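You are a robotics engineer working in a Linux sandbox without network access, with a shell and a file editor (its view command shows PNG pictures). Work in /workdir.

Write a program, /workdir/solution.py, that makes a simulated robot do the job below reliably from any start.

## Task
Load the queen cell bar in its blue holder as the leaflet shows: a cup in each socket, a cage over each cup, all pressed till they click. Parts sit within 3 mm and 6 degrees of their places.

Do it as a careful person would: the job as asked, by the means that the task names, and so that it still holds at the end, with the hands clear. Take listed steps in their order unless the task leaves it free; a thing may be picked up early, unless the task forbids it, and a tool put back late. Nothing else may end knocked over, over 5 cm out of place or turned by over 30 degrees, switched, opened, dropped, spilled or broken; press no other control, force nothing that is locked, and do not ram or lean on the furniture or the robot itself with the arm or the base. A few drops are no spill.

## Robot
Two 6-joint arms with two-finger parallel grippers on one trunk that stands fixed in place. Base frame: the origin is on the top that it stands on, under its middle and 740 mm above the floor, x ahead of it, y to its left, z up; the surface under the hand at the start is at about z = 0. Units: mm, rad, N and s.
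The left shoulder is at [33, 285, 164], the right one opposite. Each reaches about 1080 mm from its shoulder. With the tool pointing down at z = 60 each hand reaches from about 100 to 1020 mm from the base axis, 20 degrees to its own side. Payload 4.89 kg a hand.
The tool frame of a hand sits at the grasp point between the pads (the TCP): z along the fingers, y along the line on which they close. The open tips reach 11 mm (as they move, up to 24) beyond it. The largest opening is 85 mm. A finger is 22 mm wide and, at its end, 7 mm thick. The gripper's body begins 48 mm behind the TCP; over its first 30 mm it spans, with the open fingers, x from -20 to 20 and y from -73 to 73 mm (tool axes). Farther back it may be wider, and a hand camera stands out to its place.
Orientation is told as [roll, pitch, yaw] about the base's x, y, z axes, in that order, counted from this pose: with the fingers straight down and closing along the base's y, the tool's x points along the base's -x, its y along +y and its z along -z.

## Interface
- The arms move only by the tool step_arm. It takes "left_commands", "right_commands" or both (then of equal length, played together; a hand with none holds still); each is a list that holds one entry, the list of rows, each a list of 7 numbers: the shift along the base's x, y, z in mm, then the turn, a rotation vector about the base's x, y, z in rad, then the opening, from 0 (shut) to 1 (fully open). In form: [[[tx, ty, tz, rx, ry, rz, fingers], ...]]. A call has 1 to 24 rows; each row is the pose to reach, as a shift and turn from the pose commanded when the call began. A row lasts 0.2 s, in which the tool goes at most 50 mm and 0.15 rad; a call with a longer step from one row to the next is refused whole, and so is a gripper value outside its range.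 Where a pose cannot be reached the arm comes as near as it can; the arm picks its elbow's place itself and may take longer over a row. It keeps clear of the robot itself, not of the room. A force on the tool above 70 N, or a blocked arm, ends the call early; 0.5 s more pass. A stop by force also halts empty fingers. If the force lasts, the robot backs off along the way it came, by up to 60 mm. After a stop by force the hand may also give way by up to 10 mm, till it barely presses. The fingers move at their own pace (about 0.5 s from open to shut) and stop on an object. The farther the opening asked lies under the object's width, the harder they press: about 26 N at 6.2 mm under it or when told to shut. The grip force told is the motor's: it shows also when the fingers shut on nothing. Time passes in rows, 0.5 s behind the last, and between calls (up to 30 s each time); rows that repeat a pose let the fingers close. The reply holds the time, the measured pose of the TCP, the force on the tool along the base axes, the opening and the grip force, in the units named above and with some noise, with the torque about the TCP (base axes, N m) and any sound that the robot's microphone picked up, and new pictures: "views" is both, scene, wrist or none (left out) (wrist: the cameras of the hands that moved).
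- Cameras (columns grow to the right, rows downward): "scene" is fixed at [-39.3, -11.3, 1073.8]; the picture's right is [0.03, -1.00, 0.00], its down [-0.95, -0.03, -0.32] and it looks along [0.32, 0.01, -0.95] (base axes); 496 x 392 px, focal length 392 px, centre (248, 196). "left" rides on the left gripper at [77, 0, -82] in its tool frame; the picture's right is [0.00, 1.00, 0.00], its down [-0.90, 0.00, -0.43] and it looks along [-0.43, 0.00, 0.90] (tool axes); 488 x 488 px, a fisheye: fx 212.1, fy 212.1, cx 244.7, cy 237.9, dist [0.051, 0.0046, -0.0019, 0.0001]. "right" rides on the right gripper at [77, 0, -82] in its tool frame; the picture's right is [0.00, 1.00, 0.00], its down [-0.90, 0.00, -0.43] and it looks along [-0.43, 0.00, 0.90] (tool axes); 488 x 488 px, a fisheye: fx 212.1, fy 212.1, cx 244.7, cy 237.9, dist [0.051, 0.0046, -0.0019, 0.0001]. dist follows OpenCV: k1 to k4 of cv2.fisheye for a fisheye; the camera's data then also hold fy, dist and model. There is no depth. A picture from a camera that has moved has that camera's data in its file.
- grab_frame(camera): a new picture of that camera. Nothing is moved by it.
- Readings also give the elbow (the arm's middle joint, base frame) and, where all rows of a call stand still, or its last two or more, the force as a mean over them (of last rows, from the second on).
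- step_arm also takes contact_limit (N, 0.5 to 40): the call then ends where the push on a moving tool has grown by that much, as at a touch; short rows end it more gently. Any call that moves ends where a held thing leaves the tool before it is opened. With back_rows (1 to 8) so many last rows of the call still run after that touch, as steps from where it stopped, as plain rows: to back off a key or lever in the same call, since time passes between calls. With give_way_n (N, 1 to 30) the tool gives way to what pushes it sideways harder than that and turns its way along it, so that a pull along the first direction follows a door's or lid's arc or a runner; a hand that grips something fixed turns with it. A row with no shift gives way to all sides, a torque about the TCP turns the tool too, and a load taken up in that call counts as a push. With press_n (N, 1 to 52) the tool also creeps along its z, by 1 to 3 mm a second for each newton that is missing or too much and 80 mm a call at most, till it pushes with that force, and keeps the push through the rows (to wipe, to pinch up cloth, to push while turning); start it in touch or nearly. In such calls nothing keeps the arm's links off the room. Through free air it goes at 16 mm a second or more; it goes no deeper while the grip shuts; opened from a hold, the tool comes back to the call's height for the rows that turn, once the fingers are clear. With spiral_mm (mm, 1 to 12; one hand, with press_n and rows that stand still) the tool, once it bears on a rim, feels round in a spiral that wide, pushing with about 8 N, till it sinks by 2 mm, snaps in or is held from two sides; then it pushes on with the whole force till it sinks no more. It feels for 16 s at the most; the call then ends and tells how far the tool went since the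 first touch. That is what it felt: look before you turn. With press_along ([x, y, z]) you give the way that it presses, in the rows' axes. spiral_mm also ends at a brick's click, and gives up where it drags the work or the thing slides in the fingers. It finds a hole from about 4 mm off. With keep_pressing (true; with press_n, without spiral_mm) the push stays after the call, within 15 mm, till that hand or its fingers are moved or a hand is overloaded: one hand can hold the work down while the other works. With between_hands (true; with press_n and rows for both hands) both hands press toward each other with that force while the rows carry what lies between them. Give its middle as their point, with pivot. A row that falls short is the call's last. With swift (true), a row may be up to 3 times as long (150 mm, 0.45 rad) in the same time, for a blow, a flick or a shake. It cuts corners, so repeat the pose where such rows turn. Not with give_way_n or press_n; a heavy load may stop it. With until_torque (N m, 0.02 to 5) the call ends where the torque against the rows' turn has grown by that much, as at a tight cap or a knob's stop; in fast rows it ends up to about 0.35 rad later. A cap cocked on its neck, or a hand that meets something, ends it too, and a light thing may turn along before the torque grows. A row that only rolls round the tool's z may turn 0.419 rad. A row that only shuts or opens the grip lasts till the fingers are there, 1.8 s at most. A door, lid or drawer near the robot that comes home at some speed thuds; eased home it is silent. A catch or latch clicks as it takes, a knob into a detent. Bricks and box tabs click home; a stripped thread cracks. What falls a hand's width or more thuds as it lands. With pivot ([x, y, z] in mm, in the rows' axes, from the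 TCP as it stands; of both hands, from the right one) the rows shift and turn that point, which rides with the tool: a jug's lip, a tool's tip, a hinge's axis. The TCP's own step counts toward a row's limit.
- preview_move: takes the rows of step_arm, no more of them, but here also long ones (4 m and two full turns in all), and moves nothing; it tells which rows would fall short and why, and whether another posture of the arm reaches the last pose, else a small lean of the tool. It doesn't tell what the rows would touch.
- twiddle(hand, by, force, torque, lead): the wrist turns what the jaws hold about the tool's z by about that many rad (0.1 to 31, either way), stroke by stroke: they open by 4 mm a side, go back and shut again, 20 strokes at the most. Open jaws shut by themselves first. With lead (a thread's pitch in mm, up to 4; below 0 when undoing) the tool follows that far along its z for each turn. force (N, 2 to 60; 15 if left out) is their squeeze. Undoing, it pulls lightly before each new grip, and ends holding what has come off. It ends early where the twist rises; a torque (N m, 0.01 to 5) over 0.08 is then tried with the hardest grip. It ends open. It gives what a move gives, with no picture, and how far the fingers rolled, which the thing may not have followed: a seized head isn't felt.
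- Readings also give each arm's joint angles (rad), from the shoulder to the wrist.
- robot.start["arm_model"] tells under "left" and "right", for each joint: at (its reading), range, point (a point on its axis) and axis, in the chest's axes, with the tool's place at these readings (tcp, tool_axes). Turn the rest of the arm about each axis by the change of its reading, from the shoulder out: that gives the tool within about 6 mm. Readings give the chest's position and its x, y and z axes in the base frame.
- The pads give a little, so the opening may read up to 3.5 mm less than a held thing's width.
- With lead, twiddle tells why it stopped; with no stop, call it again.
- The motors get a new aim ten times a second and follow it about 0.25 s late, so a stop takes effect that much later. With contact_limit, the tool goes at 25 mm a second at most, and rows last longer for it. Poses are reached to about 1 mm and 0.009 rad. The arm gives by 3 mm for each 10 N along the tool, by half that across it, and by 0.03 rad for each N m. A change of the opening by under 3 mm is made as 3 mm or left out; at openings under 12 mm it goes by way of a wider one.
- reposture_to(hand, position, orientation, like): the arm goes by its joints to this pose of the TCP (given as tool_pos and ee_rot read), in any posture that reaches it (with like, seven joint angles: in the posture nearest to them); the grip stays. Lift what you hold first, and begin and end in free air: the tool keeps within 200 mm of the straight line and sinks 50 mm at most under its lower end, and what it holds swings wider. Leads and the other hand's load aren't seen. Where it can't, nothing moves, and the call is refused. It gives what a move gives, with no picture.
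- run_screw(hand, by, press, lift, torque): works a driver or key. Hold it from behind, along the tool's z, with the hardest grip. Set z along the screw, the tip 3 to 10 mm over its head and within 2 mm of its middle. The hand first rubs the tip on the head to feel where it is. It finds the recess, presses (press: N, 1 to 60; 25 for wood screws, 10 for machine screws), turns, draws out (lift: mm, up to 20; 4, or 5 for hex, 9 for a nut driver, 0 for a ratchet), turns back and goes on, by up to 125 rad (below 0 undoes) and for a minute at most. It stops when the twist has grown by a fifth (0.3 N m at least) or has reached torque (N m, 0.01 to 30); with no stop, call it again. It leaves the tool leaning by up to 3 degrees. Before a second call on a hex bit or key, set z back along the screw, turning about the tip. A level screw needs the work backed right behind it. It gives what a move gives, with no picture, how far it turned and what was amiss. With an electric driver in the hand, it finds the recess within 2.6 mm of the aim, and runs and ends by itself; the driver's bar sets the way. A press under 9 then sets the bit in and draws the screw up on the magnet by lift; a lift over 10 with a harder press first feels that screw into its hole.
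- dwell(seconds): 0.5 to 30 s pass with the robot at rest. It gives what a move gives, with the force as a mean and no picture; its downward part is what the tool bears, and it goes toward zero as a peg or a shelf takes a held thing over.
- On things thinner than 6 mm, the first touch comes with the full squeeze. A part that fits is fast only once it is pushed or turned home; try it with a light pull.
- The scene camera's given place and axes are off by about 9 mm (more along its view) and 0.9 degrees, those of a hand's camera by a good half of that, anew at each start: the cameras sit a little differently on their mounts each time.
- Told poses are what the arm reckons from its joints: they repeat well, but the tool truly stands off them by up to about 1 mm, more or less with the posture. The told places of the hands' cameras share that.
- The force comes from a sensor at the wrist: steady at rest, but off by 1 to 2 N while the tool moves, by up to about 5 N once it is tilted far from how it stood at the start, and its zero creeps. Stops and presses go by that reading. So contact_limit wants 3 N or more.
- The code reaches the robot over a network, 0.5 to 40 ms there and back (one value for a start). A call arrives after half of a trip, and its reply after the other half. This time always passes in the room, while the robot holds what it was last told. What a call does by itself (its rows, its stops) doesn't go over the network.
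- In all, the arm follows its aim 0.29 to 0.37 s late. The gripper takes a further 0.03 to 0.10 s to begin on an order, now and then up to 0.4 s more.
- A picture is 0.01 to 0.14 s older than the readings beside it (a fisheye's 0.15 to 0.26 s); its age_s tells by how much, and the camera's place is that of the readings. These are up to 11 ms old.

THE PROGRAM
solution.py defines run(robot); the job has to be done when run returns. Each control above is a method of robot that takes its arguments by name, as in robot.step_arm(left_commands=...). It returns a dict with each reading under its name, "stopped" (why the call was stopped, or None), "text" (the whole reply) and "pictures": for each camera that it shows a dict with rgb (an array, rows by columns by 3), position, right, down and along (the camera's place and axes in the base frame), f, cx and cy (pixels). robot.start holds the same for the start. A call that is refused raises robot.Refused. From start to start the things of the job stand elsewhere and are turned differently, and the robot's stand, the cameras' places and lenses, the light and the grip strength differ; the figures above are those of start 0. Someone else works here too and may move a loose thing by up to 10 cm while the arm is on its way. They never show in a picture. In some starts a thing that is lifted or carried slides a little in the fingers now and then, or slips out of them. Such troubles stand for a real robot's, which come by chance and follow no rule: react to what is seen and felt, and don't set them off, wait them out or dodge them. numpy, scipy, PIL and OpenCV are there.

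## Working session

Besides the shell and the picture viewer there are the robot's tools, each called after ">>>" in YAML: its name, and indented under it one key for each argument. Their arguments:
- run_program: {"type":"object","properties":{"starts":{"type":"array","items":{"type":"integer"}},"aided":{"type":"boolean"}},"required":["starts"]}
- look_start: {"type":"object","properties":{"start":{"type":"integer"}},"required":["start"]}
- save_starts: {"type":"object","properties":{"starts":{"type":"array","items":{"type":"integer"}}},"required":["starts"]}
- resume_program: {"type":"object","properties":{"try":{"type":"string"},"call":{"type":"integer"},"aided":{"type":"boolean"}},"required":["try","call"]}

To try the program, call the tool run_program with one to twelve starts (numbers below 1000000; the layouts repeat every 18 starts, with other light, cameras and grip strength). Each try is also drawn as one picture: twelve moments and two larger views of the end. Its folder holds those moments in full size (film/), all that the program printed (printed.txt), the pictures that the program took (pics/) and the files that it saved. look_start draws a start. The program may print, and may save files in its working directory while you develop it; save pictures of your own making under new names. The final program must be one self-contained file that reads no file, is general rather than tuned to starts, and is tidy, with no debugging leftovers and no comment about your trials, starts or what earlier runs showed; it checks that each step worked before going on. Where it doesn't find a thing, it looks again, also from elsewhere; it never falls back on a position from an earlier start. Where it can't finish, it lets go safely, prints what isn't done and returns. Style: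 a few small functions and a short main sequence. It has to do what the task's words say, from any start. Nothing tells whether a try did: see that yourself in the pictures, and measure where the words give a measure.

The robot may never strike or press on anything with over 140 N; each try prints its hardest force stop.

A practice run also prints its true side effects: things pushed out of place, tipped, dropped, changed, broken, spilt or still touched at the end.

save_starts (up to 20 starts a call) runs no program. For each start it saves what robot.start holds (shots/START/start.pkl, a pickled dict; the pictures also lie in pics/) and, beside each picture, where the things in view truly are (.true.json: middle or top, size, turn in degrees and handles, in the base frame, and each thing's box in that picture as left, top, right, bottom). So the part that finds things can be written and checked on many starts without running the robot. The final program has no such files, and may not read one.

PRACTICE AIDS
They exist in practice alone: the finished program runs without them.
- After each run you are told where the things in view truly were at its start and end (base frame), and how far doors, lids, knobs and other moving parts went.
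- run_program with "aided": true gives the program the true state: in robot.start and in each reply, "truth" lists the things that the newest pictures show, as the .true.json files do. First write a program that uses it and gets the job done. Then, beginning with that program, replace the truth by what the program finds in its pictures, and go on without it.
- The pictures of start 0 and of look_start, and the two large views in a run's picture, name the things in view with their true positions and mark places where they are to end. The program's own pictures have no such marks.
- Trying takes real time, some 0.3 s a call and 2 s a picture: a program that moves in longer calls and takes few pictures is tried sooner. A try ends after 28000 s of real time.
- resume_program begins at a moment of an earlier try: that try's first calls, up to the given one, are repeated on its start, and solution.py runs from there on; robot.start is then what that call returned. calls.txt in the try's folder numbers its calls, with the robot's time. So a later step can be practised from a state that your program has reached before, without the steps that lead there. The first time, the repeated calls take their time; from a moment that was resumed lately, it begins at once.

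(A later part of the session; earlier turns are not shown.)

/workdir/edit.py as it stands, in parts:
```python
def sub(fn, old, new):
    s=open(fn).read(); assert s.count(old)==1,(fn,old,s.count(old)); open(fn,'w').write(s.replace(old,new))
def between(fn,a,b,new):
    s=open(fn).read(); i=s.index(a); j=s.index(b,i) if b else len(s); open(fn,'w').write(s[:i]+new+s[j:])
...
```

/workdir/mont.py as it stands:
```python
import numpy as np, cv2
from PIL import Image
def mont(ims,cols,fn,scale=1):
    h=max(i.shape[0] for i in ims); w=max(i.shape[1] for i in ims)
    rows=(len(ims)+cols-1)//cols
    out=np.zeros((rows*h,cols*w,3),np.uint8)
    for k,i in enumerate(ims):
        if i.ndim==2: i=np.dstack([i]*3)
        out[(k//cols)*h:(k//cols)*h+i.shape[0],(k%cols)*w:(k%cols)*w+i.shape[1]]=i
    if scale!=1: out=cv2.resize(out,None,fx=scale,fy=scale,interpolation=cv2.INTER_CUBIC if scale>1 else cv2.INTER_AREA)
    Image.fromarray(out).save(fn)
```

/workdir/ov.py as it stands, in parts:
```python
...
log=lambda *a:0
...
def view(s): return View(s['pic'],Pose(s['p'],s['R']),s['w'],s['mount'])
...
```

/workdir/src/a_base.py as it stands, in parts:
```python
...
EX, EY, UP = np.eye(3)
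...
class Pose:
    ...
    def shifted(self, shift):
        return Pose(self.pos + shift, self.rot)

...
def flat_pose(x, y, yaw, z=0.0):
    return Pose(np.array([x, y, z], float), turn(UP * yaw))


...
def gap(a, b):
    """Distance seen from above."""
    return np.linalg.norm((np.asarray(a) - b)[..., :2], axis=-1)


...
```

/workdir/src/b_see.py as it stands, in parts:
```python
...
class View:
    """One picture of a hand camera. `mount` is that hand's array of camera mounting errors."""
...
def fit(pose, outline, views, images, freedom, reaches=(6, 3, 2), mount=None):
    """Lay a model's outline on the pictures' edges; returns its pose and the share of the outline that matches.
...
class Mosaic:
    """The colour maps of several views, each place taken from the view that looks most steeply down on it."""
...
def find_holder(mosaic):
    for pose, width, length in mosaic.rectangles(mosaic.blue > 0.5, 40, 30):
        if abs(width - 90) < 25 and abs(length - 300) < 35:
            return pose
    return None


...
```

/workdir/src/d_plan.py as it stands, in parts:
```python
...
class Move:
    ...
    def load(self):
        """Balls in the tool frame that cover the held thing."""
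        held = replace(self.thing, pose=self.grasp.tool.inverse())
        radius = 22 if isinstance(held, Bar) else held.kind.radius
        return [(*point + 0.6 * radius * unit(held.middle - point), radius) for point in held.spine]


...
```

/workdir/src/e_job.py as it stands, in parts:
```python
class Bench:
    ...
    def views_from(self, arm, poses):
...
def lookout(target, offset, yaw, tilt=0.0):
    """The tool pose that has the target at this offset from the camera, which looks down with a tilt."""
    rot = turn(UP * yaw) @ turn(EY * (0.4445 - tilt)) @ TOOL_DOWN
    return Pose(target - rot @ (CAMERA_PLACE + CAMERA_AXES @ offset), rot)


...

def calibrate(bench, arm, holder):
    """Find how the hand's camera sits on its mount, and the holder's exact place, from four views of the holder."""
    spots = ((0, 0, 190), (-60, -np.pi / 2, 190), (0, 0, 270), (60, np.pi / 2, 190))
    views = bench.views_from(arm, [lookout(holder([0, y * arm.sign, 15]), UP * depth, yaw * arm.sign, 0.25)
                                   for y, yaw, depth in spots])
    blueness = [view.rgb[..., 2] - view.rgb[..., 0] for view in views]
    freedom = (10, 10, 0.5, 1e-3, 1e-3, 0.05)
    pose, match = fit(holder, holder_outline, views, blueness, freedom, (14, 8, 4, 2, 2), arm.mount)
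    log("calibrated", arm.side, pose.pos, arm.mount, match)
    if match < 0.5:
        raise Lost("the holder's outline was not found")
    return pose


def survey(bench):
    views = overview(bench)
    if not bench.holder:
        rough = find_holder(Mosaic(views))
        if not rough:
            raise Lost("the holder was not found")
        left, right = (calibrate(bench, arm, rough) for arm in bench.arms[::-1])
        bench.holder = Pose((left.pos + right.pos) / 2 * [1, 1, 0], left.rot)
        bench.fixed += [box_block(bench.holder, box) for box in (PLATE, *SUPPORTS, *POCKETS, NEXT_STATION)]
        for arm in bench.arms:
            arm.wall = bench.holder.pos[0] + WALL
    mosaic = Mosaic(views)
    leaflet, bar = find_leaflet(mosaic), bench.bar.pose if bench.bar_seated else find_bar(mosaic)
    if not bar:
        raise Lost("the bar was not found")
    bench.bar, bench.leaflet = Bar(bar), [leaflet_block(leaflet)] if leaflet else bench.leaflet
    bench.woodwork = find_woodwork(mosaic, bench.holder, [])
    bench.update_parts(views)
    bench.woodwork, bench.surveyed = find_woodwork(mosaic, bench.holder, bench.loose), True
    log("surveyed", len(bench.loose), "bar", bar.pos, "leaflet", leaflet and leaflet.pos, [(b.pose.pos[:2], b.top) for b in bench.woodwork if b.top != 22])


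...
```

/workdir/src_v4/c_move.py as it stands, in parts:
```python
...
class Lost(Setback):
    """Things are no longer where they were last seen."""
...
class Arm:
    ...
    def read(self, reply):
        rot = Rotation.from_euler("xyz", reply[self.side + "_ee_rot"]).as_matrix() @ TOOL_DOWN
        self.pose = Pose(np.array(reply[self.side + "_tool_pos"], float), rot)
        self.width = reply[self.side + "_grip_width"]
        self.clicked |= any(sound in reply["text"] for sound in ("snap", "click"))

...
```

```bash
cd /workdir && cat src/c_move.py src/d_plan.py src/dev.py
```

```text
# ---------------------------------------------------------------- the hands

class Setback(Exception):
    """A step did not go as planned."""


class Lost(Setback):
    """Things are no longer where they were last seen."""


def finger_depth(opening):
    """How far the fingertips reach beyond the TCP."""
    return np.sqrt(57.5 ** 2 - (opening / 2 - 5.5) ** 2) - 33


@functools.lru_cache(None)
def hand_shape(opening):
    """Balls (x, y, z, radius) in the tool frame that cover the fingers, the gripper and the camera."""
    half, tip = opening / 2, finger_depth(opening)
    finger = [(x, half + y, tip, 0) for x in (-11, -5.5, 0, 5.5, 11) for y in (0, 7)]
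    finger += [(x * side, half + y, tip - back, 0) for x, y in ((11, 0), (11, 7), (7, 14)) for side in (-1, 1)
               for back in (7, 14, 21, 28)]
    finger += [(x, half + y, tip - back, 7) for x, y, back in
               ((-7, 8, 35), (7, 8, 35), (-13, 7, 44), (13, 7, 44), (-7, 25, 50), (7, 25, 50), (0, 17, 43))]
    finger += [(0, half / 2 + 40, tip / 2 - 62, 12), (0, 58 + half / 8, -72, 13), (-12, 20, -60, 12), (12, 20, -60, 12)]
    body = [(0, 0, -98, 42), (0, 0, -140, 42), (0, 0, -190, 48), (0, 0, -WRIST, 70)]
    cameras = [(81, 0, -97, 28), (-40, 0, -96, 23), (-40, 0, -110, 23)]
    return np.vstack([finger, np.array(finger) * [1, -1, 1, 1], body, cameras])


def angle_between(a, b):
    return Rotation.from_matrix(a.rot @ b.rot.T).magnitude()


def distance(a, b):
    """How far two poses lie apart, a turn counting like the shift of a point 150 mm away."""
    return np.linalg.norm(a.pos - b.pos) + 150 * angle_between(a, b)


def subdivided(waypoints, shift=45.0, spin=0.11):
    """Poses along the waypoints, after the first, no farther apart than `shift` and `spin`."""
    poses = []
    for a, b in zip(waypoints, waypoints[1:]):
        vector = Rotation.from_matrix(b.rot @ a.rot.T).as_rotvec()
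        count = int(max(np.linalg.norm(b.pos - a.pos) / shift, np.linalg.norm(vector) / spin)) + 1
        poses += [Pose(a.pos + (b.pos - a.pos) * t, turn(vector * t) @ a.rot) for t in np.arange(1, count + 1) / count]
    return poses


def at_height(pose, height):
    return pose.shifted(UP * (height - pose.pos[2]))


class Arm:
    def __init__(self, robot, side):
        self.robot, self.side, self.sign = robot, side, 1 if side == "left" else -1
        self.base = np.array([60.0, 420.0 * self.sign, 0.0])
        self.rest = Pose(np.array([450.0, 480.0 * self.sign, 330.0]), TOOL_DOWN)
        self.wall = np.inf
        self.mount, self.opening, self.clicked, self.task = np.zeros(6), 85.0, False, None
        self.read(robot.start)

    def read(self, reply):
        rot = Rotation.from_euler("xyz", reply[self.side + "_ee_rot"]).as_matrix() @ TOOL_DOWN
        self.pose = Pose(np.array(reply[self.side + "_tool_pos"], float), rot)
        self.width = reply[self.side + "_grip_width"]
        self.clicked |= any(sound in reply["text"] for sound in ("snap", "click"))

    def wrist_axes(self, pose):
        """The axes of the fourth and the fifth joint when the tool has this place and direction."""
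        x, y, _ = pose(-WRIST * UP) - self.base
        azimuth = np.arctan2(y, x) + self.sign * np.arcsin(min(1, 134 / np.hypot(x, y)))
        fourth = heading(azimuth + self.sign * np.pi / 2)
        return fourth, unit(self.sign * np.cross(pose.axis, fourth))

    def twist(self, pose):
        """The angle of the last joint."""
        x, y, _ = self.wrist_axes(pose)[1] @ pose.rot
        return np.arctan2(y, -x)

    def slack(self, pose):
        """Roughly how many mm a pose lies within the reach of this arm; negative outside it."""
        wrist = pose(-WRIST * UP)
        own, other = gap(wrist, self.base), gap(wrist, self.base * [1, -1, 1])
        sideways = abs(self.wrist_axes(pose)[0] @ pose.axis)
        fingers = gap(pose([(x, y, 11) for x in (-11, 11) for y in (-50, 50)]), self.base).min()
        return min(own - 260, other - 270, 800 - own, 3 * (fingers - 95),
                   100 * (2.95 - abs(self.twist(pose))), 300 * (0.88 - sideways))

    def shape(self, pose, openings, load=()):
        """Balls in the base frame that cover hand, wrist and load."""
        balls = np.vstack([*(hand_shape(round(opening)) for opening in openings), *load])
        fourth, fifth = self.wrist_axes(pose)
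        knuckle = pose(-WRIST * UP) - 100 * fifth
        return np.vstack([np.column_stack([pose(balls[:, :3]), balls[:, 3]]),
                          [*knuckle, 80], [*(knuckle + 127 * fourth), 95]])

    def side_room(self, balls):
        """The room between these balls and the wall, the camera's pole and the other arm's shoulder."""
        poles = ((np.array([-40, 0, 0]), 12), (np.array([126, -300 * self.sign, 0]), 70))
        rooms = [self.wall - balls[:, 0]] + [gap(balls[:, :3], place) - radius for place, radius in poles]
        return (np.array(rooms) - balls[:, 3]).min(1)

    def swing(self, start, goal):
        """Waypoints that take the wrist round the arm's base and keep the last joint within its range."""
        def state(pose):
            x, y, _ = pose(-WRIST * UP) - self.base
            return np.array([np.hypot(x, y), np.arctan2(y, x), pose.pos[2], self.twist(pose), *pose.axis])

        count = int(max(np.linalg.norm(goal.pos - start.pos) / 80, abs(state(goal) - state(start))[3:].max() / 0.4))
        waypoints = []
        for radius, azimuth, height, twist, *axis in np.linspace(state(start), state(goal), count + 2)[1:-1]:
            axis = unit(np.array(axis))
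            pose = at_height(Pose(self.base + radius * heading(azimuth) + WRIST * axis, axes_of(axis, EX)), height)
            waypoints.append(Pose(pose.pos, pose.rot @ turn(UP * (twist - self.twist(pose)))))
        return waypoints + [goal]

    def commands(self, poses):
        rows, spin = [], np.zeros(3)
        for pose in poses:
            short = Rotation.from_matrix(pose.rot @ self.pose.rot.T).as_rotvec()
            spin = min(short, short - 2 * np.pi * unit(short), key=lambda vector: np.linalg.norm(vector - spin))
            rows.append([*map(float, pose.pos - self.pose.pos), *map(float, spin), float(self.opening) / 85])
        return {self.side + "_commands": [rows]}

    def can_follow(self, waypoints):
        if any(self.side_room(self.shape(pose, (self.opening,)))[0] < -3 for pose in waypoints):
            return False
        picks = np.unique(np.linspace(0, len(waypoints) - 1, 24).round().astype(int))
        try:
            reply = self.robot.preview_move(**self.commands([waypoints[i] for i in picks]))
        except self.robot.Refused:
            return False
        return "every row is in reach" in reply["text"]

    def step(self, poses, **options):
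        """One call of the robot; returns why it was stopped, if it was."""
        try:
            reply = self.robot.step_arm(**self.commands(poses), **options)
        except self.robot.Refused as refusal:
            raise Setback(str(refusal)) from refusal
        self.read(reply)
        if self.task and (self.width < self.task.grasp.width - 5 or "left the tool" in reply["text"]):
            self.task = None
            raise Lost("the thing slipped out of the fingers")
        return reply["stopped"]

    def move(self, *waypoints, pace=45.0):
        """Go through free air; if that fails, go back a little along the way."""
        poses = [self.pose] + subdivided([self.pose, *waypoints], pace)
        for first in range(1, len(poses), 20):
            chunk = poses[first:first + 20]
            stopped = self.step(chunk)
            if stopped or distance(self.pose, chunk[-1]) > 16:
                reached = np.argmin([distance(self.pose, pose) for pose in poses[:first + 20]])
                self.step(subdivided([self.pose, *poses[reached::-1][:4]], 20.0)[:24])
                raise Setback(f"the {self.side} arm did not get there: {stopped or 'out of reach'}")

    def settle(self, goal, point, tolerance=0.7):
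        """Bring a point of the tool frame closely to where it lies when the tool is at the goal."""
        for _ in range(2):
            if np.linalg.norm(self.pose(point) - goal(point)) > tolerance:
                self.step([Pose(goal(point) - self.pose.rot @ point, self.pose.rot)] * 2)

    def lower(self, depth, force=5.0, pace=1.0):
        """Go straight down until something is touched; tells whether that happened."""
        poses = subdivided([self.pose, self.pose.shifted(-UP * depth)], pace)
        return any(self.step(poses[first:first + 24], contact_limit=force) for first in range(0, len(poses), 24))

    def push(self, force):
        """Push straight down with this force and ease off again."""
        self.step([self.pose] * 8, press_n=force)
        self.step(subdivided([self.pose, self.pose.shifted(UP * (force / 3 + 3))], 8.0))

    def feel_round(self):
        """Feel in a spiral for the hole on whose rim the held thing has landed."""
        self.step([self.pose] * 3, press_n=9, spiral_mm=5, press_along=[0, 0, -1])

    def grip(self, opening):
        self.opening = np.clip(opening, 0, 85)
        self.step([self.pose] * 3)

    def look(self):
        self.step([self.pose])
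        picture = self.robot.grab_frame(camera=self.side)["pictures"][self.side]
        return View(picture, self.pose, self.width, self.mount)


# ---------------------------------------------------------------- what stands where, and how to get at it

class Obstacles:
    def __init__(self, blocks):
        self.places = np.array([block.pose.pos for block in blocks])
        self.axes = np.array([block.pose.rot for block in blocks])
        self.sizes = np.array([(block.half_x, block.half_y, block.top, block.corner) for block in blocks], float)

    def clearance(self, balls):
        """The least room round these balls; heights are known best, so room above a block counts threefold."""
        local = (balls[:, :3] - self.places[:, None]) @ self.axes
        half_x, half_y, top, corner = self.sizes.T[..., None]
        x, y = abs(local[..., 0]) - half_x + corner, abs(local[..., 1]) - half_y + corner
        beside = np.hypot(x.clip(0), y.clip(0)) + np.maximum(x, y).clip(None, 0) - corner - balls[:, 3]
        return np.maximum(beside, 3 * (local[..., 2] - top - balls[:, 3])).min()


def box_block(pose, box):
    low, high = np.array(box, float)
    return Block(Pose(pose((low + high) / 2 * [1, 1, 0]), pose.rot), *(high - low)[:2] / 2, high[2])


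def post(pose, radius, top):
    return Block(pose, radius, radius, top, radius)


def blocks_of(thing):
    pose = thing.pose
    if isinstance(thing, Bar):
        return [box_block(pose, BAR)] + [post(Pose(pose(socket), pose.rot), 11, SOCKET_TOP - 3) for socket in SOCKETS]
    radius, half = thing.kind.radius, thing.kind.length / 2
    if abs(pose.axis[2]) > 0.8:
        return [post(Pose(thing.middle, np.eye(3)), radius, half)]
    return [Block(Pose(thing.middle, pose.rot[:, [1, 2, 0]]), radius, half, radius, 2)]


def leaflet_block(edge):
    """The leaflet's slope, taken steeper than it is so that the margin grows with the height."""
    return Block(edge * Pose(np.array([48.0, 0, 133]), turn(-EY * np.radians(70))), 165, 220, 4)


@dataclass(eq=False)
class Grasp:
    """The tool's pose in the frame of the thing that it takes; `cost` counts against it like lacking room."""
    tool: Pose
    width: float
    opening: float
    cost: float = 0.0


def pinch(toward, across, width, corner):
    """The tool pointing `toward`, closing along `across`, with the lowest corner of its pads at `corner`."""
    rot = np.column_stack([np.cross(across, toward), across, toward])
    return Pose(corner - rot @ [11 * np.sign(round(rot[0, 0] * -1, 3)), 0, finger_depth(width)], rot)


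def slanted(pitch, roll=0.0):
    """Both ways round, the directions (toward, across) of a tool that leans from a thing's x towards its z."""
    rot = turn(UP * np.radians(roll)) @ turn(-EY * np.radians(pitch))
    return [(rot @ -EX, rot @ EY * way) for way in (1, -1)]


@functools.lru_cache(None)
def setting_grasps(kind):
    """Grasps that lean towards a lying part's top, so that it can be turned upright and set in its socket."""
    width = 2 * kind.radius
    grasps = []
    for pitch, margin in itertools.product((40, 32, 48, 55, 25), (7, 4)):
        heights = (6 + 22 * np.cos(np.radians(pitch)),) if kind is CUP else (46, 56, 36)
        for (way, (toward, across)), (rank, height) in itertools.product(enumerate(slanted(pitch)), enumerate(heights)):
            corner = np.array([-7 if kind is CUP else -10, 0, height])
            grasps.append(Grasp(pinch(toward, across, width, corner), width, width + 2 * margin,
                                abs(pitch - 40) / 20 + way / 2 + rank / 4))
    return grasps


@functools.lru_cache(None)
def shifting_grasps(kind):
    """All manner of grasps that will do for moving a lying part to another place."""
    width, middle, grasps = 2 * kind.radius, kind.length / 2, []
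    depths = (7, 4.5, 2.5) if kind is CUP else (10, 6, 3)
    places = (16, 11, 21) if kind is CUP else (36, 24, 48, 14, 58)
    pitches = (0, 22, -22, 42, -42, 55, -55)
    for pitch, roll, depth, place, margin in itertools.product(pitches, (0, 20, -20), depths, places, (7, 3.5)):
        cost = abs(pitch) / 40 + abs(roll) / 12 + (depths[0] - depth) / 3 + abs(place - places[0]) / 12
        corner = turn(UP * np.radians(roll)) @ [-depth, 0, place]
        grasps += [Grasp(pinch(*way, width, corner), width, width + 2 * margin, cost) for way in slanted(pitch, roll)]
    for lean, depth, aside, way in itertools.product(pitches[:5], depths[:2], (0, 6, -6), (1, -1)):
        toward = turn(UP * np.radians(lean)) @ -EX
        rot = axes_of(toward, np.cross(UP * way, toward))
        tool = Pose(UP * middle + rot @ [aside, 0, depth - finger_depth(kind.length)], rot)
        cost = (2.5 if kind is CUP else 1) + abs(lean) / 40 + (depths[0] - depth + abs(aside) / 2) / 3
        grasps.append(Grasp(tool, kind.length, kind.length + 13, cost))
    return grasps


def bar_grasps():
    """Grasps across the bar's width, in a frame that lies on the bar like that of a lying part."""
    to_bar = Pose(np.zeros(3), np.array([[0, -1, 0], [0, 0, -1], [1, 0, 0]], float))
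    grasps = []
    for pitch, place, margin in itertools.product((0, 15, -15, 30, -30, 45, -45), range(-60, 61, 15), (9, 5)):
        cost = abs(pitch) / 15 + abs(place) / 25
        corner = np.array([2, 0, place])
        grasps += [Grasp(to_bar * pinch(*way, 36, corner), 36, 36 + 2 * margin, cost) for way in slanted(pitch)]
    return grasps


@dataclass(eq=False)
class Move:
    """A way to take a thing from where it lies to a goal."""
    merit: float
    arm: Arm
    thing: object
    grasp: Grasp
    goal: Pose

    @property
    def foot(self):
        """The held thing's origin in the tool frame."""
        return self.grasp.tool.inverse().pos

    @property
    def load(self):
        """Balls in the tool frame that cover the held thing."""
        held = replace(self.thing, pose=self.grasp.tool.inverse())
        radius = 22 if isinstance(held, Bar) else held.kind.radius
        return [(*point + 0.6 * radius * unit(held.middle - point), radius) for point in held.spine]


def alike(a, b):
    return abs(a.pos - b.pos).max() < 8 and (a.rot * b.rot).sum() > 2.9


def room(arm, obstacles, tool, openings, enough=6.0):
    slack = arm.slack(tool)
    if slack > 0:
        balls = arm.shape(tool, openings)
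        slack = min(slack, *arm.side_room(balls))
    if slack <= 0:
        return -99.0
    return min(obstacles.clearance(balls), 3 * (balls[:, 2] - balls[:, 3]).min(), enough) + min(slack, 80) / 80 - 1


def moves(bench, arm, thing, grasps, goals, least):
    """The better moves that leave at least so much room at both ends; grasps that were tried before count less."""
    obstacles, picks, found = bench.obstacles(thing), [], []
    for grasp in grasps:
        tool = thing.pose * grasp.tool
        space = room(arm, obstacles, tool, (grasp.opening, grasp.width))
        if space > least:
            picks.append((space - grasp.cost - 3 * sum(alike(tool, old) for old in bench.tried), grasp))
    for merit, grasp in sorted(picks, key=lambda pick: -pick[0])[:12]:
        places = [(room(arm, obstacles, goal * grasp.tool, (grasp.width + 8, grasp.width)), goal) for goal in goals]
        found += [Move(merit + space, arm, thing, grasp, goal)
                  for space, goal in sorted(places, key=lambda place: -place[0])[:3] if space > least]
    return found


def route(arm, obstacles, start, goal, load=()):
    """Waypoints straight up, across and straight down to the goal. A load is carried no higher than need be."""
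    def clear_height(a, b):
        poses = [a] + subdivided([a, b], 25.0)
        balls = np.vstack([arm.shape(at_height(pose, 0), (arm.opening,), load) for pose in poses])
        height = max(30 - (balls[:, 2] - balls[:, 3]).min(), *((0,) if load else (80, start.pos[2], goal.pos[2])))
        while height < 340 and obstacles.clearance(balls + [0, 0, height - 6, 0]) < 15:
            height += 8
        return height

    way = [start, *subdivided([start, *arm.swing(start, goal)], 44.0, 0.21)]
    heights = [start.pos[2], *(clear_height(a, b) for a, b in zip(way, way[1:])), goal.pos[2]]
    heights = np.minimum(np.maximum.accumulate(heights)[1:], np.maximum.accumulate(heights[::-1])[:0:-1])
    across = [at_height(pose, height) for pose, height in zip(way, heights)]
    return [across[0], *across, across[-1], goal]


import builtins, pickle, time, traceback, os
_log = open("log.txt", "w")
np.set_printoptions(precision=2, suppress=True, linewidth=200)
def log(*a):
    builtins.print(*a, file=_log, flush=True)
_shots = []
def bench_truth(arm): return arm.robot.last_truth or []
_look = Arm.look
def _dev_look(self):
    v = _look(self)
    _shots.append(dict(pic=v.lens, p=v.tool.pos, R=v.tool.rot, w=self.width, side=self.side, mount=self.mount.copy(), truth=getattr(self.robot, "last_truth", None)))
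    pickle.dump(_shots[-1], open("shot%03d.pkl" % (len(_shots) - 1), "wb"))
    log("  shot", len(_shots) - 1, self.side, v.tool.pos, "cpu %.0f" % time.process_time())
    return v
Arm.look = _dev_look
class Spy:
    def __init__(s, r): s.r = r; s.start = r.start; s.Refused = r.Refused; s.n = 0; s.last_truth = None
    def __getattr__(s, name):
        f = getattr(s.r, name)
        def call(**kw):
            s.n += 1
            o = f(**kw)
            if "truth" in o and name == "grab_frame": s.last_truth = o["truth"]
            if name == "preview_move":
                if "every row is in reach" not in o["text"]: log("  #%d preview" % s.n, o["text"][:150].replace("\n", " "))
            elif name != "grab_frame":
                side = "left" if "left_commands" in kw else "right"
                ex = [l for l in o["text"].split("\n") if not l.startswith(("hardest", "stops so far", "left_", "right_", "time", "chest", "left joints", "right joints"))]
                opts = {k: v for k, v in kw.items() if "commands" not in k}
                if ex or opts or o["stopped"]:
                    log("  #%d t%.0f" % (s.n, o["time"]), opts, o[side + "_tool_pos"], "F", o[side + "_contact_force"], "w", o[side + "_grip_width"], ex)
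            return o
        return call
_run = run
def run(robot):
    try:
        _run(Spy(robot))
    except Exception:
        log(traceback.format_exc()); builtins.print(traceback.format_exc()[-200:])
_survey = survey
def survey(bench):
    n = len(_shots); _survey(bench)
    T = {(t["name"], tuple(t["centre"])): t for s in _shots[n:] for t in s["truth"] or [] if t["name"] in ("roller cage", "queen cell cup")}.values()
    known = bench.loose + bench.seated
    for t in T:
        if not any(p.kind.name in t["name"] and np.linalg.norm(p.middle - t["centre"]) < 6 for p in known):
            log("MISSED", t["name"], t["centre"], "tilt", t["tilt"], "holder", bench.holder.inverse()(t["centre"]), "shots", n)
    for p in bench.loose:
        if T and not any(p.kind.name in t["name"] and np.linalg.norm(p.middle - t["centre"]) < 6 for t in T):
            log("FALSE", p.kind.name, p.middle, "shots", n)
```

```bash
cd /workdir && cat ov.py edit.py build.sh brief.py moved.py lg.sh; ls runs | tail -15; ls runs/022*208* | head -30; grep -h calibrated runs/*/log.txt | awk '{print $NF}' | sort -n | head -12
```

```text
import sys,re,glob,pickle
log=lambda *a:0
exec(''.join(open(f'src/{f}.py').read() for f in('a_base','b_see','c_move','d_plan')))
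from mont import mont
np.set_printoptions(precision=2,suppress=True,linewidth=170)
def shot(run,i): return pickle.load(open(glob.glob(f'runs/{run}*/shot%03d.pkl'%i)[0],'rb'))
def view(s): return View(s['pic'],Pose(s['p'],s['R']),s['w'],s['mount'])
def holds(run):
    L=open(glob.glob(f'runs/{run}*/log.txt')[0]).read().split('\n'); out=[]
    for i,l in enumerate(L):
        if l.startswith('  hold'):
            s=shot(run,int([k for k in L[:i] if k.startswith('  shot')][-1].split()[1])); a,b=re.findall(r'\[(.*?)\]',l.split('grasp')[1])[:2]
            g=Pose(np.array(a.split(),float),turn(np.array(b.split(','),float)))
            v=view(s); v.tool=Pose(np.zeros(3),np.eye(3)); v.clear[:]=True
            out.append((v,Bar(g.inverse()) if s['w']>32 else Part(CUP if s['w']<20 else CAGE,g.inverse()),s))
    return out
def draw(v,things,half=70,k=3,centre=None):
    u,w=(v.project(things[0].middle) if centre is None else np.array(centre)).astype(int)
    im=np.pad(v.rgb,((half,half),(half,half),(0,0)))[w:w+2*half,u:u+2*half]
    im=cv2.resize((255*(im.clip(0,255)/255)**0.7).astype(np.uint8),None,fx=k,fy=k,interpolation=cv2.INTER_CUBIC)
    for t,c in zip(things,((255,0,255),(0,255,255))):
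        eye=t.pose.inverse()(v.camera().pos)
        pts=bar_outline(eye)[0] if isinstance(t,Bar) else turned_outline(t.kind.profile,eye,t.kind.colour_change)[0]
        for p in (v.project(t.pose(pts))-[u-half,w-half]+.5)*k-.5: cv2.circle(im,tuple(np.round(p).astype(int).tolist()),1,c,-1)
    return im
if __name__=='__main__':
    H=holds(sys.argv[1]); ids=[int(a) for a in sys.argv[2:]]
    mont([draw(H[i][0],[H[i][1]],half=80 if H[i][1].kind is CAGE else 48,k=2.5 if H[i][1].kind is CAGE else 4.17) for i in ids],3,'v/a.png')
def sub(fn, old, new):
    s=open(fn).read(); assert s.count(old)==1,(fn,old,s.count(old)); open(fn,'w').write(s.replace(old,new))
def between(fn,a,b,new):
    s=open(fn).read(); i=s.index(a); j=s.index(b,i) if b else len(s); open(fn,'w').write(s[:i]+new+s[j:])
A,B,C,D,E=('src/%s.py'%n for n in('a_base','b_see','c_move','d_plan','e_job'))
#!/bin/sh
# build.sh [extra files...]: concatenates the parts into solution.py; without extras the log lines are stripped (final form)
cd /workdir && cat src/a_base.py src/b_see.py src/c_move.py src/d_plan.py src/e_job.py "$@" > solution.py
[ $# -eq 0 ] && sed -i '/^ *log(/d' solution.py
python -m pyflakes solution.py 2>/dev/null | head; python -c "import ast;ast.parse(open('/workdir/solution.py').read())"; wc -l solution.py
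import sys,glob,re
for f in sorted(glob.glob('runs/%s*/log.txt'%sys.argv[1])):
    print('==',f[5:-8]); last=None
    for l in open(f):
        l=re.sub(r'\s+',' ',l.strip()).replace('; the commanded pose is now the measured one','')
        if l.startswith(('DROP','MISSED','FALSE','SETBACK','Traceback')) or 'leant' in l or 'pop' in l:
            if 'slipped' in l and last and last.startswith('DROP'): continue
            if l!=last: print('  ',l.replace('roller ','').replace('queen cell ','')[:int(sys.argv[2]) if sys.argv[2:] else 110])
            last=l
        elif l.startswith('DONE'): done=l
    print('   last',done)
import sys,glob,pickle,numpy as np
for run in sys.argv[1:]:
    known={}; prev=None
    for f in sorted(glob.glob(run+'/shot*.pkl')):
        s=pickle.load(open(f,'rb'))
        for t in s['truth'] or []:
            if t['name'] in('roller cage','queen cell cup'): continue
            c=np.array(t['centre']); k=t['name']
            if k in known and np.linalg.norm(known[k][0]-c)>3 and not(k=='cell bar' and c[2]>20) and 'rest' not in k and 'frame' not in k:
                print(run,k,known[k][0],known[k][2],'->',c,t['yaw'],'between',known[k][1],'and',f[-7:-4],s['side'],s['p'].round(),'prev',prev)
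            known[k]=(c,f[-7:-4],t['yaw'])
        prev=(s['side'],s['p'].round())
#!/bin/sh
# short form of a run's log
grep -v "shot\|   part\|contact_limit\|at grasp\|gripped\|press_n': [123]" runs/$1/log.txt | sed 's/; the commanded pose.*//; s/  */ /g' | cut -c1-${2:-170}
021_start127
021_start131
021_start133
021_start137
021_start138
021_start142
022_start200
022_start201
022_start202
022_start203
022_start204
022_start205
022_start206
022_start207
022_start208
calls.txt
film
film.png
log.txt
pics
printed.txt
shot000.pkl
shot001.pkl
shot002.pkl
shot003.pkl
shot004.pkl
shot005.pkl
shot006.pkl
shot007.pkl
shot008.pkl
shot009.pkl
shot010.pkl
shot011.pkl
shot012.pkl
shot013.pkl
shot014.pkl
shot015.pkl
shot016.pkl
shot017.pkl
shot018.pkl
shot019.pkl
shot020.pkl
shot021.pkl
shot022.pkl
shot023.pkl
0.6242236024844721
0.834658187599364
0.8507692307692307
0.8605015673981191
0.8708661417322835
0.8858954041204438
0.886435331230284
0.8932584269662921
0.8933764135702746
0.8935837245696401
0.8947368421052632
0.905511811023622
```

```bash
cd /workdir && cat > t_cal.py <<'EOF'
import sys,glob,pickle,re
exec(open('ov.py').read().split("if __name__")[0])
from multiprocessing import Pool
def one(run):
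    try: S=[pickle.load(open(f'{run}/shot%03d.pkl'%i,'rb')) for i in range(16)]
    except Exception: return None
    L=[l for l in open(run+'/log.txt') if l.startswith('calibrated')]
    if len(L)<2: return None
    vs=[View(s['pic'],Pose(s['p'],s['R']),s['w'],np.zeros(6)) for s in S]
    rough=find_holder(Mosaic(vs[:8]))
    true=np.array(re.findall(r'\[(.*?)\]',L[1])[0].split(),float)
    return run,rough.pos-true,np.degrees(np.arctan2(rough.rot[1,0],rough.rot[0,0])),[float(l.split()[-1]) for l in L[:2]]
if __name__=='__main__':
    with Pool(4) as p:
        for r in p.imap(one,sorted(glob.glob('runs/02[0-2]_*'))):
            if r: print(r[0][5:],r[1][:2],round(r[2],1),np.round(r[3],2))
EOF
nproc; python t_cal.py
```

```text
2
020_start108 [ 1.71 -6.43] -1.7 [0.95 0.95]
020_start111 [-4.39  1.42] 0.0 [0.94 0.94]
020_start112 [-2.76 -5.25] 0.0 [0.97 0.94]
020_start116 [ 3.96 -2.12] -3.0 [0.98 0.96]
020_start117 [-3.94 -1.45] -1.8 [0.83 0.89]
020_start118 [-5.03 -1.15] 3.1 [0.96 0.96]
020_start120 [-0.75 -0.59] 0.5 [0.92 0.92]
020_start121 [-1.92 -0.33] 0.0 [0.98 0.99]
020_start122 [-1.61 -0.83] 0.0 [0.98 1.  ]
020_start123 [3.91 4.13] 0.0 [0.92 0.95]
020_start124 [-0.28  4.14] 0.0 [0.97 0.97]
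020_start125 [-0.96 -3.24] -1.9 [0.91 0.93]
021_start127 [-4.96  2.55] 0.0 [0.96 0.96]
021_start131 [ 2.87 -5.14] 0.0 [0.91 0.95]
021_start133 [1.03 4.31] 0.0 [1.   0.97]
021_start137 [ 0.87 -1.1 ] -0.6 [0.95 0.91]
021_start138 [-0.55 -0.1 ] -0.5 [0.89 0.89]
021_start142 [-5.01  2.68] 2.3 [0.95 0.96]
022_start200 [0.19 0.15] 0.0 [0.93 0.96]
022_start201 [-1.99 -1.16] 0.0 [0.94 0.96]
022_start202 [4.86 3.64] -4.9 [1.   0.97]
022_start203 [-3.6   2.15] 0.0 [0.94 0.95]
022_start204 [-1.81 -0.06] 0.0 [0.92 0.96]
022_start205 [-4.58  2.99] 0.0 [0.96 0.97]
022_start206 [ 2.46 -4.04] 0.0 [0.98 0.98]
022_start207 [-0.42 -0.96] -0.9 [0.86 0.85]
022_start208 [-6.17 -6.28] 3.9 [0.62 0.98]
```

```bash
cd /workdir && cat > t_cal2.py <<'EOF'
import sys,glob,pickle,re,time
exec(open('ov.py').read().split("if __name__")[0])
for run in ['runs/022_start208','runs/020_start117','runs/022_start207']:
    S=[pickle.load(open(f'{run}/shot%03d.pkl'%i,'rb')) for i in range(16)]
    mount=np.zeros(6)
    vs=[View(s['pic'],Pose(s['p'],s['R']),s['w'],mount) for s in S]
    rough=find_holder(Mosaic(vs[:8])); print(run,rough.pos)
    views=vs[8:12]
    blueness = [view.rgb[..., 2] - view.rgb[..., 0] for view in views]
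    for reaches in ((14,8,4,2,2),(20,14,10,6,4,2,2)):
      for x,y,yaw in [(0,0,0),(0,0,-.05),(0,0,.05),(6,6,0),(-6,6,0),(6,-6,0),(-6,-6,0),(0,12,0),(0,-12,0)]:
        mount[:]=0; t=time.time()
        pose,match=fit(rough*flat_pose(x,y,yaw),holder_outline,views,blueness,(10,10,.5,1e-3,1e-3,.05),reaches,mount)
        print(len(reaches),(x,y,yaw),pose.pos,mount,round(match,2),round(time.time()-t,2))
EOF
python t_cal2.py
```

```text
runs/022_start208 [283.74  83.71   0.  ]
5 (0, 0, 0) [283.86  83.99   0.01] [-1.66  1.89  1.32 -0.    0.01  0.  ] 0.62 0.09
5 (0, 0, -0.05) [283.75  83.77   0.01] [-1.46  1.68  1.36 -0.    0.01  0.  ] 0.63 0.09
5 (0, 0, 0.05) [289.82  90.23   0.02] [-7.56  7.98  0.44 -0.    0.01 -0.  ] 0.93 0.09
5 (6, 6, 0) [289.81  90.23   0.02] [-7.72  7.86  0.52 -0.    0.01 -0.  ] 0.95 0.09
5 (-6, 6, 0) [289.81  90.24   0.02] [-7.55  7.93  0.46 -0.    0.01 -0.  ] 0.94 0.09
5 (6, -6, 0) [289.82  90.22   0.02] [-7.62  7.9   0.47 -0.    0.01 -0.  ] 0.94 0.1
5 (-6, -6, 0) [278.35  78.53   0.02] [ 3.67 -3.62  2.72 -0.    0.01  0.  ] 0.59 0.1
5 (0, 12, 0) [289.71  95.28  -0.02] [ 1.17  6.48 -1.56 -0.02  0.02 -0.  ] 0.55 0.09
5 (0, -12, 0) [281.82  81.94   0.02] [ 0.53 -0.12  1.8  -0.    0.01  0.  ] 0.59 0.09
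7 (0, 0, 0) [289.81  90.23   0.02] [-7.73  7.87  0.52 -0.    0.01 -0.  ] 0.95 0.15
7 (0, 0, -0.05) [289.82  90.22   0.02] [-7.73  7.85  0.53 -0.    0.01 -0.  ] 0.95 0.12
7 (0, 0, 0.05) [289.81  90.24   0.02] [-7.72  7.88  0.53 -0.    0.01 -0.  ] 0.95 0.1
7 (6, 6, 0) [289.81  90.23   0.02] [-7.72  7.87  0.52 -0.    0.01 -0.  ] 0.95 0.11
7 (-6, 6, 0) [289.81  90.23   0.02] [-7.72  7.86  0.53 -0.    0.01 -0.  ] 0.95 0.12
7 (6, -6, 0) [289.81  90.22   0.02] [-7.72  7.86  0.52 -0.    0.01 -0.  ] 0.95 0.13
7 (-6, -6, 0) [283.79  83.87   0.02] [-1.61  1.77  1.38 -0.    0.01  0.  ] 0.64 0.14
7 (0, 12, 0) [289.81  90.23   0.02] [-7.73  7.87  0.52 -0.    0.01 -0.  ] 0.95 0.13
7 (0, -12, 0) [289.81  90.22   0.02] [-7.72  7.86  0.52 -0.    0.01 -0.  ] 0.95 0.12
runs/020_start117 [286.22 -11.1    0.  ]
5 (0, 0, 0) [289.82  -9.81   0.05] [ 1.19 -1.4   4.95  0.   -0.01  0.  ] 0.83 0.09
5 (0, 0, -0.05) [289.83  -9.82   0.05] [ 1.21 -1.44  4.94  0.   -0.01  0.  ] 0.83 0.09
5 (0, 0, 0.05) [289.82  -9.8    0.05] [ 1.19 -1.4   4.94  0.   -0.01 -0.  ] 0.83 0.09
5 (6, 6, 0) [289.83  -9.81   0.05] [ 1.2  -1.43  4.94  0.   -0.01  0.  ] 0.83 0.09
5 (-6, 6, 0) [289.82  -9.81   0.05] [ 1.19 -1.42  4.95  0.   -0.01  0.  ] 0.84 0.08
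5 (6, -6, 0) [289.82  -9.81   0.05] [ 1.21 -1.42  4.95  0.   -0.01  0.  ] 0.83 0.08
5 (-6, -6, 0) [289.83  -9.82   0.05] [ 1.19 -1.43  4.95  0.   -0.01  0.  ] 0.84 0.07
5 (0, 12, 0) [289.82  -9.8    0.05] [ 1.2  -1.43  4.95  0.   -0.01  0.  ] 0.83 0.07
5 (0, -12, 0) [289.82  -9.91   0.05] [ 1.14 -1.26  4.99  0.   -0.01 -0.  ] 0.83 0.07
7 (0, 0, 0) [289.82  -9.81   0.05] [ 1.19 -1.43  4.95  0.   -0.01  0.  ] 0.84 0.11
7 (0, 0, -0.05) [289.83  -9.83   0.05] [ 1.2  -1.44  4.95  0.   -0.01  0.  ] 0.83 0.15
7 (0, 0, 0.05) [289.83  -9.8    0.05] [ 1.18 -1.41  4.94  0.   -0.01 -0.  ] 0.83 0.14
7 (6, 6, 0) [289.82  -9.81   0.05] [ 1.18 -1.4   4.96  0.   -0.01  0.  ] 0.83 0.13
7 (-6, 6, 0) [289.82  -9.81   0.05] [ 1.2  -1.4   4.95  0.   -0.01  0.  ] 0.84 0.14
7 (6, -6, 0) [289.82  -9.82   0.05] [ 1.19 -1.43  4.95  0.   -0.01  0.  ] 0.83 0.16
7 (-6, -6, 0) [289.82  -9.81   0.05] [ 1.19 -1.41  4.95  0.   -0.01  0.  ] 0.83 0.11
7 (0, 12, 0) [289.82  -9.81   0.05] [ 1.19 -1.42  4.95  0.   -0.01  0.  ] 0.83 0.12
7 (0, -12, 0) [289.82  -9.82   0.05] [ 1.2  -1.42  4.95  0.   -0.01  0.  ] 0.83 0.11
runs/022_start207 [289.35 -11.28   0.  ]
5 (0, 0, 0) [289.75  -9.84  -0.03] [ 2.08  3.15 -2.77 -0.   -0.   -0.  ] 0.86 0.09
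5 (0, 0, -0.05) [289.76  -9.84  -0.03] [ 2.07  3.11 -2.78 -0.   -0.   -0.  ] 0.86 0.09
5 (0, 0, 0.05) [289.75  -9.82  -0.03] [ 2.1   3.17 -2.78 -0.   -0.   -0.  ] 0.86 0.14
5 (6, 6, 0) [289.75  -9.83  -0.03] [ 2.08  3.15 -2.78 -0.   -0.   -0.  ] 0.86 0.09
5 (-6, 6, 0) [289.75  -9.83  -0.03] [ 2.06  3.15 -2.78 -0.   -0.   -0.  ] 0.86 0.09
5 (6, -6, 0) [289.75  -9.83  -0.03] [ 2.07  3.16 -2.78 -0.   -0.   -0.  ] 0.86 0.09
5 (-6, -6, 0) [289.75  -9.83  -0.03] [ 2.08  3.16 -2.77 -0.   -0.   -0.  ] 0.86 0.09
5 (0, 12, 0) [289.76  -9.82  -0.03] [ 2.09  3.14 -2.81 -0.   -0.   -0.  ] 0.86 0.08
5 (0, -12, 0) [289.76  -9.92  -0.03] [ 2.34  3.11 -2.61 -0.   -0.   -0.  ] 0.87 0.09
7 (0, 0, 0) [289.75  -9.83  -0.03] [ 2.09  3.15 -2.78 -0.   -0.   -0.  ] 0.86 0.13
7 (0, 0, -0.05) [289.76  -9.85  -0.03] [ 2.1   3.11 -2.75 -0.   -0.   -0.  ] 0.86 0.13
7 (0, 0, 0.05) [289.75  -9.83  -0.03] [ 2.1   3.18 -2.77 -0.   -0.   -0.  ] 0.86 0.14
7 (6, 6, 0) [289.75  -9.83  -0.03] [ 2.09  3.16 -2.77 -0.   -0.   -0.  ] 0.86 0.14
7 (-6, 6, 0) [289.75  -9.83  -0.03] [ 2.08  3.16 -2.77 -0.   -0.   -0.  ] 0.86 0.14
7 (6, -6, 0) [289.75  -9.83  -0.03] [ 2.08  3.15 -2.77 -0.   -0.   -0.  ] 0.86 0.13
7 (-6, -6, 0) [289.75  -9.84  -0.03] [ 2.08  3.15 -2.77 -0.   -0.   -0.  ] 0.86 0.1
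7 (0, 12, 0) [289.75  -9.83  -0.03] [ 2.07  3.13 -2.78 -0.   -0.   -0.  ] 0.86 0.11
7 (0, -12, 0) [289.75  -9.84  -0.03] [ 2.07  3.15 -2.78 -0.   -0.   -0.  ] 0.86 0.11
```

```bash
cd /workdir && python - <<'EOF'
exec(open('edit.py').read())
between(E,'def calibrate(','def survey(','''def calibrate(bench, arm, holder):
    """Find how the hand's camera sits on its mount, and the holder's exact place, from four views of the holder."""
    def fit_from(x, y):
        arm.mount[:] = 0
        pose, match = fit(holder.shifted([x, y, 0]), holder_outline, views, blueness,
                          (10, 10, 0.5, 1e-3, 1e-3, 0.05), (20, 14, 10, 6, 4, 2, 2), arm.mount)
        return match, pose, arm.mount.copy()

    spots = ((0, 0, 190), (-60, -np.pi / 2, 190), (0, 0, 270), (60, np.pi / 2, 190))
    views = bench.views_from(arm, [lookout(holder([0, y * arm.sign, 15]), UP * depth, yaw * arm.sign, 0.25)
                                   for y, yaw, depth in spots])
    blueness = [view.rgb[..., 2] - view.rgb[..., 0] for view in views]
    fits = [fit_from(x, y) for x in (-9, 0, 9) for y in (-9, 0, 9)]
    match, pose, arm.mount[:] = max(fits, key=lambda found: found[0])
    log("calibrated", arm.side, pose.pos, arm.mount, match)
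    if match < 0.55:
        raise Lost("the holder's outline was not found")
    return pose


''')
sub(E,'''        left, right = (calibrate(bench, arm, rough) for arm in bench.arms[::-1])
''','''        left = calibrate(bench, bench.arms[1], rough)
        right = calibrate(bench, bench.arms[0], left)
        if gap(left.pos, right.pos) > 3:
            raise Lost("the two cameras disagree about the holder")
''')
EOF
grep -v "   part\|contact_limit\|preview" runs/022_start208/log.txt | cut -c1-190 | sed -n 18,90p; python moved.py runs/022_*; grep -c "leant" runs/022*/log.txt
```

```text
calibrated right [289.91  89.99  -0.08] [ 3.7   1.93 -7.05 -0.   -0.   -0.01] 0.9811023622047244
surveyed 12 bar [140.  56.   0.] leaflet [432.  54.   0.] [(array([ 304., -170.]), 10), (array([284., 348.]), 20), (array([ 522., -552.]), 10), (array([ 317., -554.]), 45), (array([285., 628
MISSED queen cell cup [370.0, 220.0, 9.0] tilt 90 holder [ 82.88 133.16   9.01] shots 0
MISSED queen cell cup [296.0, 78.0, 21.0] tilt 90 holder [ 9.13 -8.97 21.  ] shots 0
MISSED queen cell cup [373.0, 84.0, 9.0] tilt 90 holder [86.12 -2.84  9.01] shots 0
MISSED queen cell cup [127.0, 215.0, 9.0] tilt 90 holder [-160.12  127.72    8.98] shots 0
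FALSE cup [363.75 213.81   8.5 ] shots 0
FALSE cup [366.48  77.91   8.5 ] shots 0
FALSE cup [288.95  71.43  19.48] shots 0
FALSE cup [119.79 209.14   8.5 ] shots 0
FALSE cup [130.32 163.27   8.5 ] shots 0
FALSE cup [308.52 583.53  16.14] shots 0
move right 7.7 [288.95  71.43  19.48] tool [ 0.03  0.   -1.  ] [ 0.13 -0.99  0.  ] to [ 445.  -228.5    9.5] [ 0.  0. -1.] 46
  shot 16 right [259.6 136.7  72.3] cpu 24
  shot 17 right [339.  122.   72.8] cpu 24
move right 9.0 [295.93  77.72  20.99] tool [ 0.32  0.03 -0.95] [-0.94 -0.1  -0.32] to [ 445.  -228.5    9.5] [-0.   -0.37 -0.93] 24.0
  at grasp [ 0.11 -0.62 -0.3 ]
  gripped 17.1
move left 12.0 [140.  56.  12.] tool [ 0.  0. -1.] [-0.16  0.99  0.  ] to [286.89  86.99  22.  ] [-0.  0. -1.] 54
  shot 18 left [203.8  24.9 104.8] cpu 27
  shot 19 left [135.3 -14.4 104.5] cpu 27
bar [138.84  57.81   0.61] [-0.15  0.99  0.01] 0.44110854503464203
SETBACK the bar is not where it was
  shot 20 right [ 474.8 -329.9  218.5] cpu 27
  shot 21 right [ 310.1 -330.2  217.7] cpu 27
  shot 22 right [266.8 -90.4 218.2] cpu 27
  shot 23 right [475.3 -89.6 232.7] cpu 27
  shot 24 left [474.7 379.9 218.1] cpu 27
  shot 25 left [310.1 380.2 217.2] cpu 27
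  shot 26 left [266.7 140.1 218.4] cpu 27
  shot 27 left [474.9 140.4 308. ] cpu 27
surveyed 13 bar [140.  94.   0.] leaflet [436.  58.   0.] [(array([290., 346.]), 20), (array([ 304., -170.]), 10), (array([ 582., -556.]), 10), (array([ 446., -554.]), 45)]
MISSED queen cell cup [370.0, 220.0, 9.0] tilt 90 holder [ 82.88 133.16   9.01] shots 20
MISSED roller cage [421.0, 2.0, 14.0] tilt 90 holder [134.26 -84.75  14.02] shots 20
MISSED queen cell cup [226.0, 4.0, 9.0] tilt 90 holder [-60.74 -83.1    9.  ] shots 20
MISSED queen cell cup [373.0, 84.0, 9.0] tilt 90 holder [86.12 -2.84  9.01] shots 20
MISSED queen cell cup [127.0, 215.0, 9.0] tilt 90 holder [-160.12  127.72    8.98] shots 20
FALSE cup [308.52 583.53  16.14] shots 20
FALSE cup [370.92 210.98   8.5 ] shots 20
FALSE cup [127.11 206.06   8.5 ] shots 20
FALSE cage [421.18  -6.79  13.75] shots 20
FALSE cup [225.67  -1.71  18.95] shots 20
FALSE cup [373.69  75.09   8.5 ] shots 20
FALSE cup [126.23 118.33   8.5 ] shots 20
FALSE cup [137.81 161.35  11.94] shots 20
move left 11.4 [140.  94.  12.] tool [ 0.  0. -1.] [-0.1   0.99  0.  ] to [286.89  86.99  22.  ] [-0.  0. -1.] 54
  shot 28 left [209.  111.2 104.5] cpu 50
  shot 29 left [182.   36.  104.8] cpu 50
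bar [138.04  95.44  -0.66] [-0.11  0.99 -0.  ] 0.3512476007677543
SETBACK the bar is not where it was
  shot 30 right [ 475.1 -330.6  218.3] cpu 50
  shot 31 right [ 309.9 -330.   218.5] cpu 50
  shot 32 right [266.9 -90.1 218.1] cpu 50
  shot 33 right [474.7 -90.1 248.1] cpu 50
  shot 34 left [474.7 379.3 218.5] cpu 50
  shot 35 left [310.9 379.8 217.7] cpu 50
  shot 36 left [266.6 140.4 218. ] cpu 50
  shot 37 left [475.1 140.  307.9] cpu 50
surveyed 14 bar [144.  62.   0.] leaflet [436.  70.   0.] [(array([286., 362.]), 20), (array([ 306., -168.]), 10), (array([286.14, 626.66]), 45), (array([ 447., -568.]), 45), (array([ 281., 
MISSED queen cell cup [370.0, 220.0, 9.0] tilt 90 holder [ 82.88 133.16   9.01] shots 30
MISSED queen cell cup [127.0, 215.0, 9.0] tilt 90 holder [-160.12  127.72    8.98] shots 30
FALSE cup [123.44 224.09   8.5 ] shots 30
FALSE cup [367.37 228.36   8.5 ] shots 30
FALSE cup [318.26 587.96  23.44] shots 30
FALSE cup [142.22 162.64  19.7 ] shots 30
FALSE cup [127.86 110.22   8.5 ] shots 30
FALSE cup [126.   203.25   8.5 ] shots 30
move right 11.4 [227.38   3.09  10.73] tool [-0.13  0.04 -0.99] [ 0.94 -0.31 -0.14] to [ 400.  -351.5    9.5] [-0.   -0.37 -0.93] 24.0
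  shot 38 right [158.2 -13.7 104.2] cpu 70
  shot 39 right [185.8  60.6 103.5] cpu 70
move right 10.6 [225.58   3.45   8.5 ] tool [-0.36  0.12 -0.93] [-0.88  0.29  0.37] to [ 400.  -351.5    9.5] [ 0.    0.37 -0.93] 24.0
  at grasp [ 0.2  -0.43 -0.  ]
  gripped 17.1
runs/022_start200/log.txt:0
runs/022_start201/log.txt:0
runs/022_start202/log.txt:0
runs/022_start203/log.txt:0
runs/022_start204/log.txt:0
runs/022_start205/log.txt:0
runs/022_start206/log.txt:0
runs/022_start207/log.txt:0
runs/022_start208/log.txt:0
```

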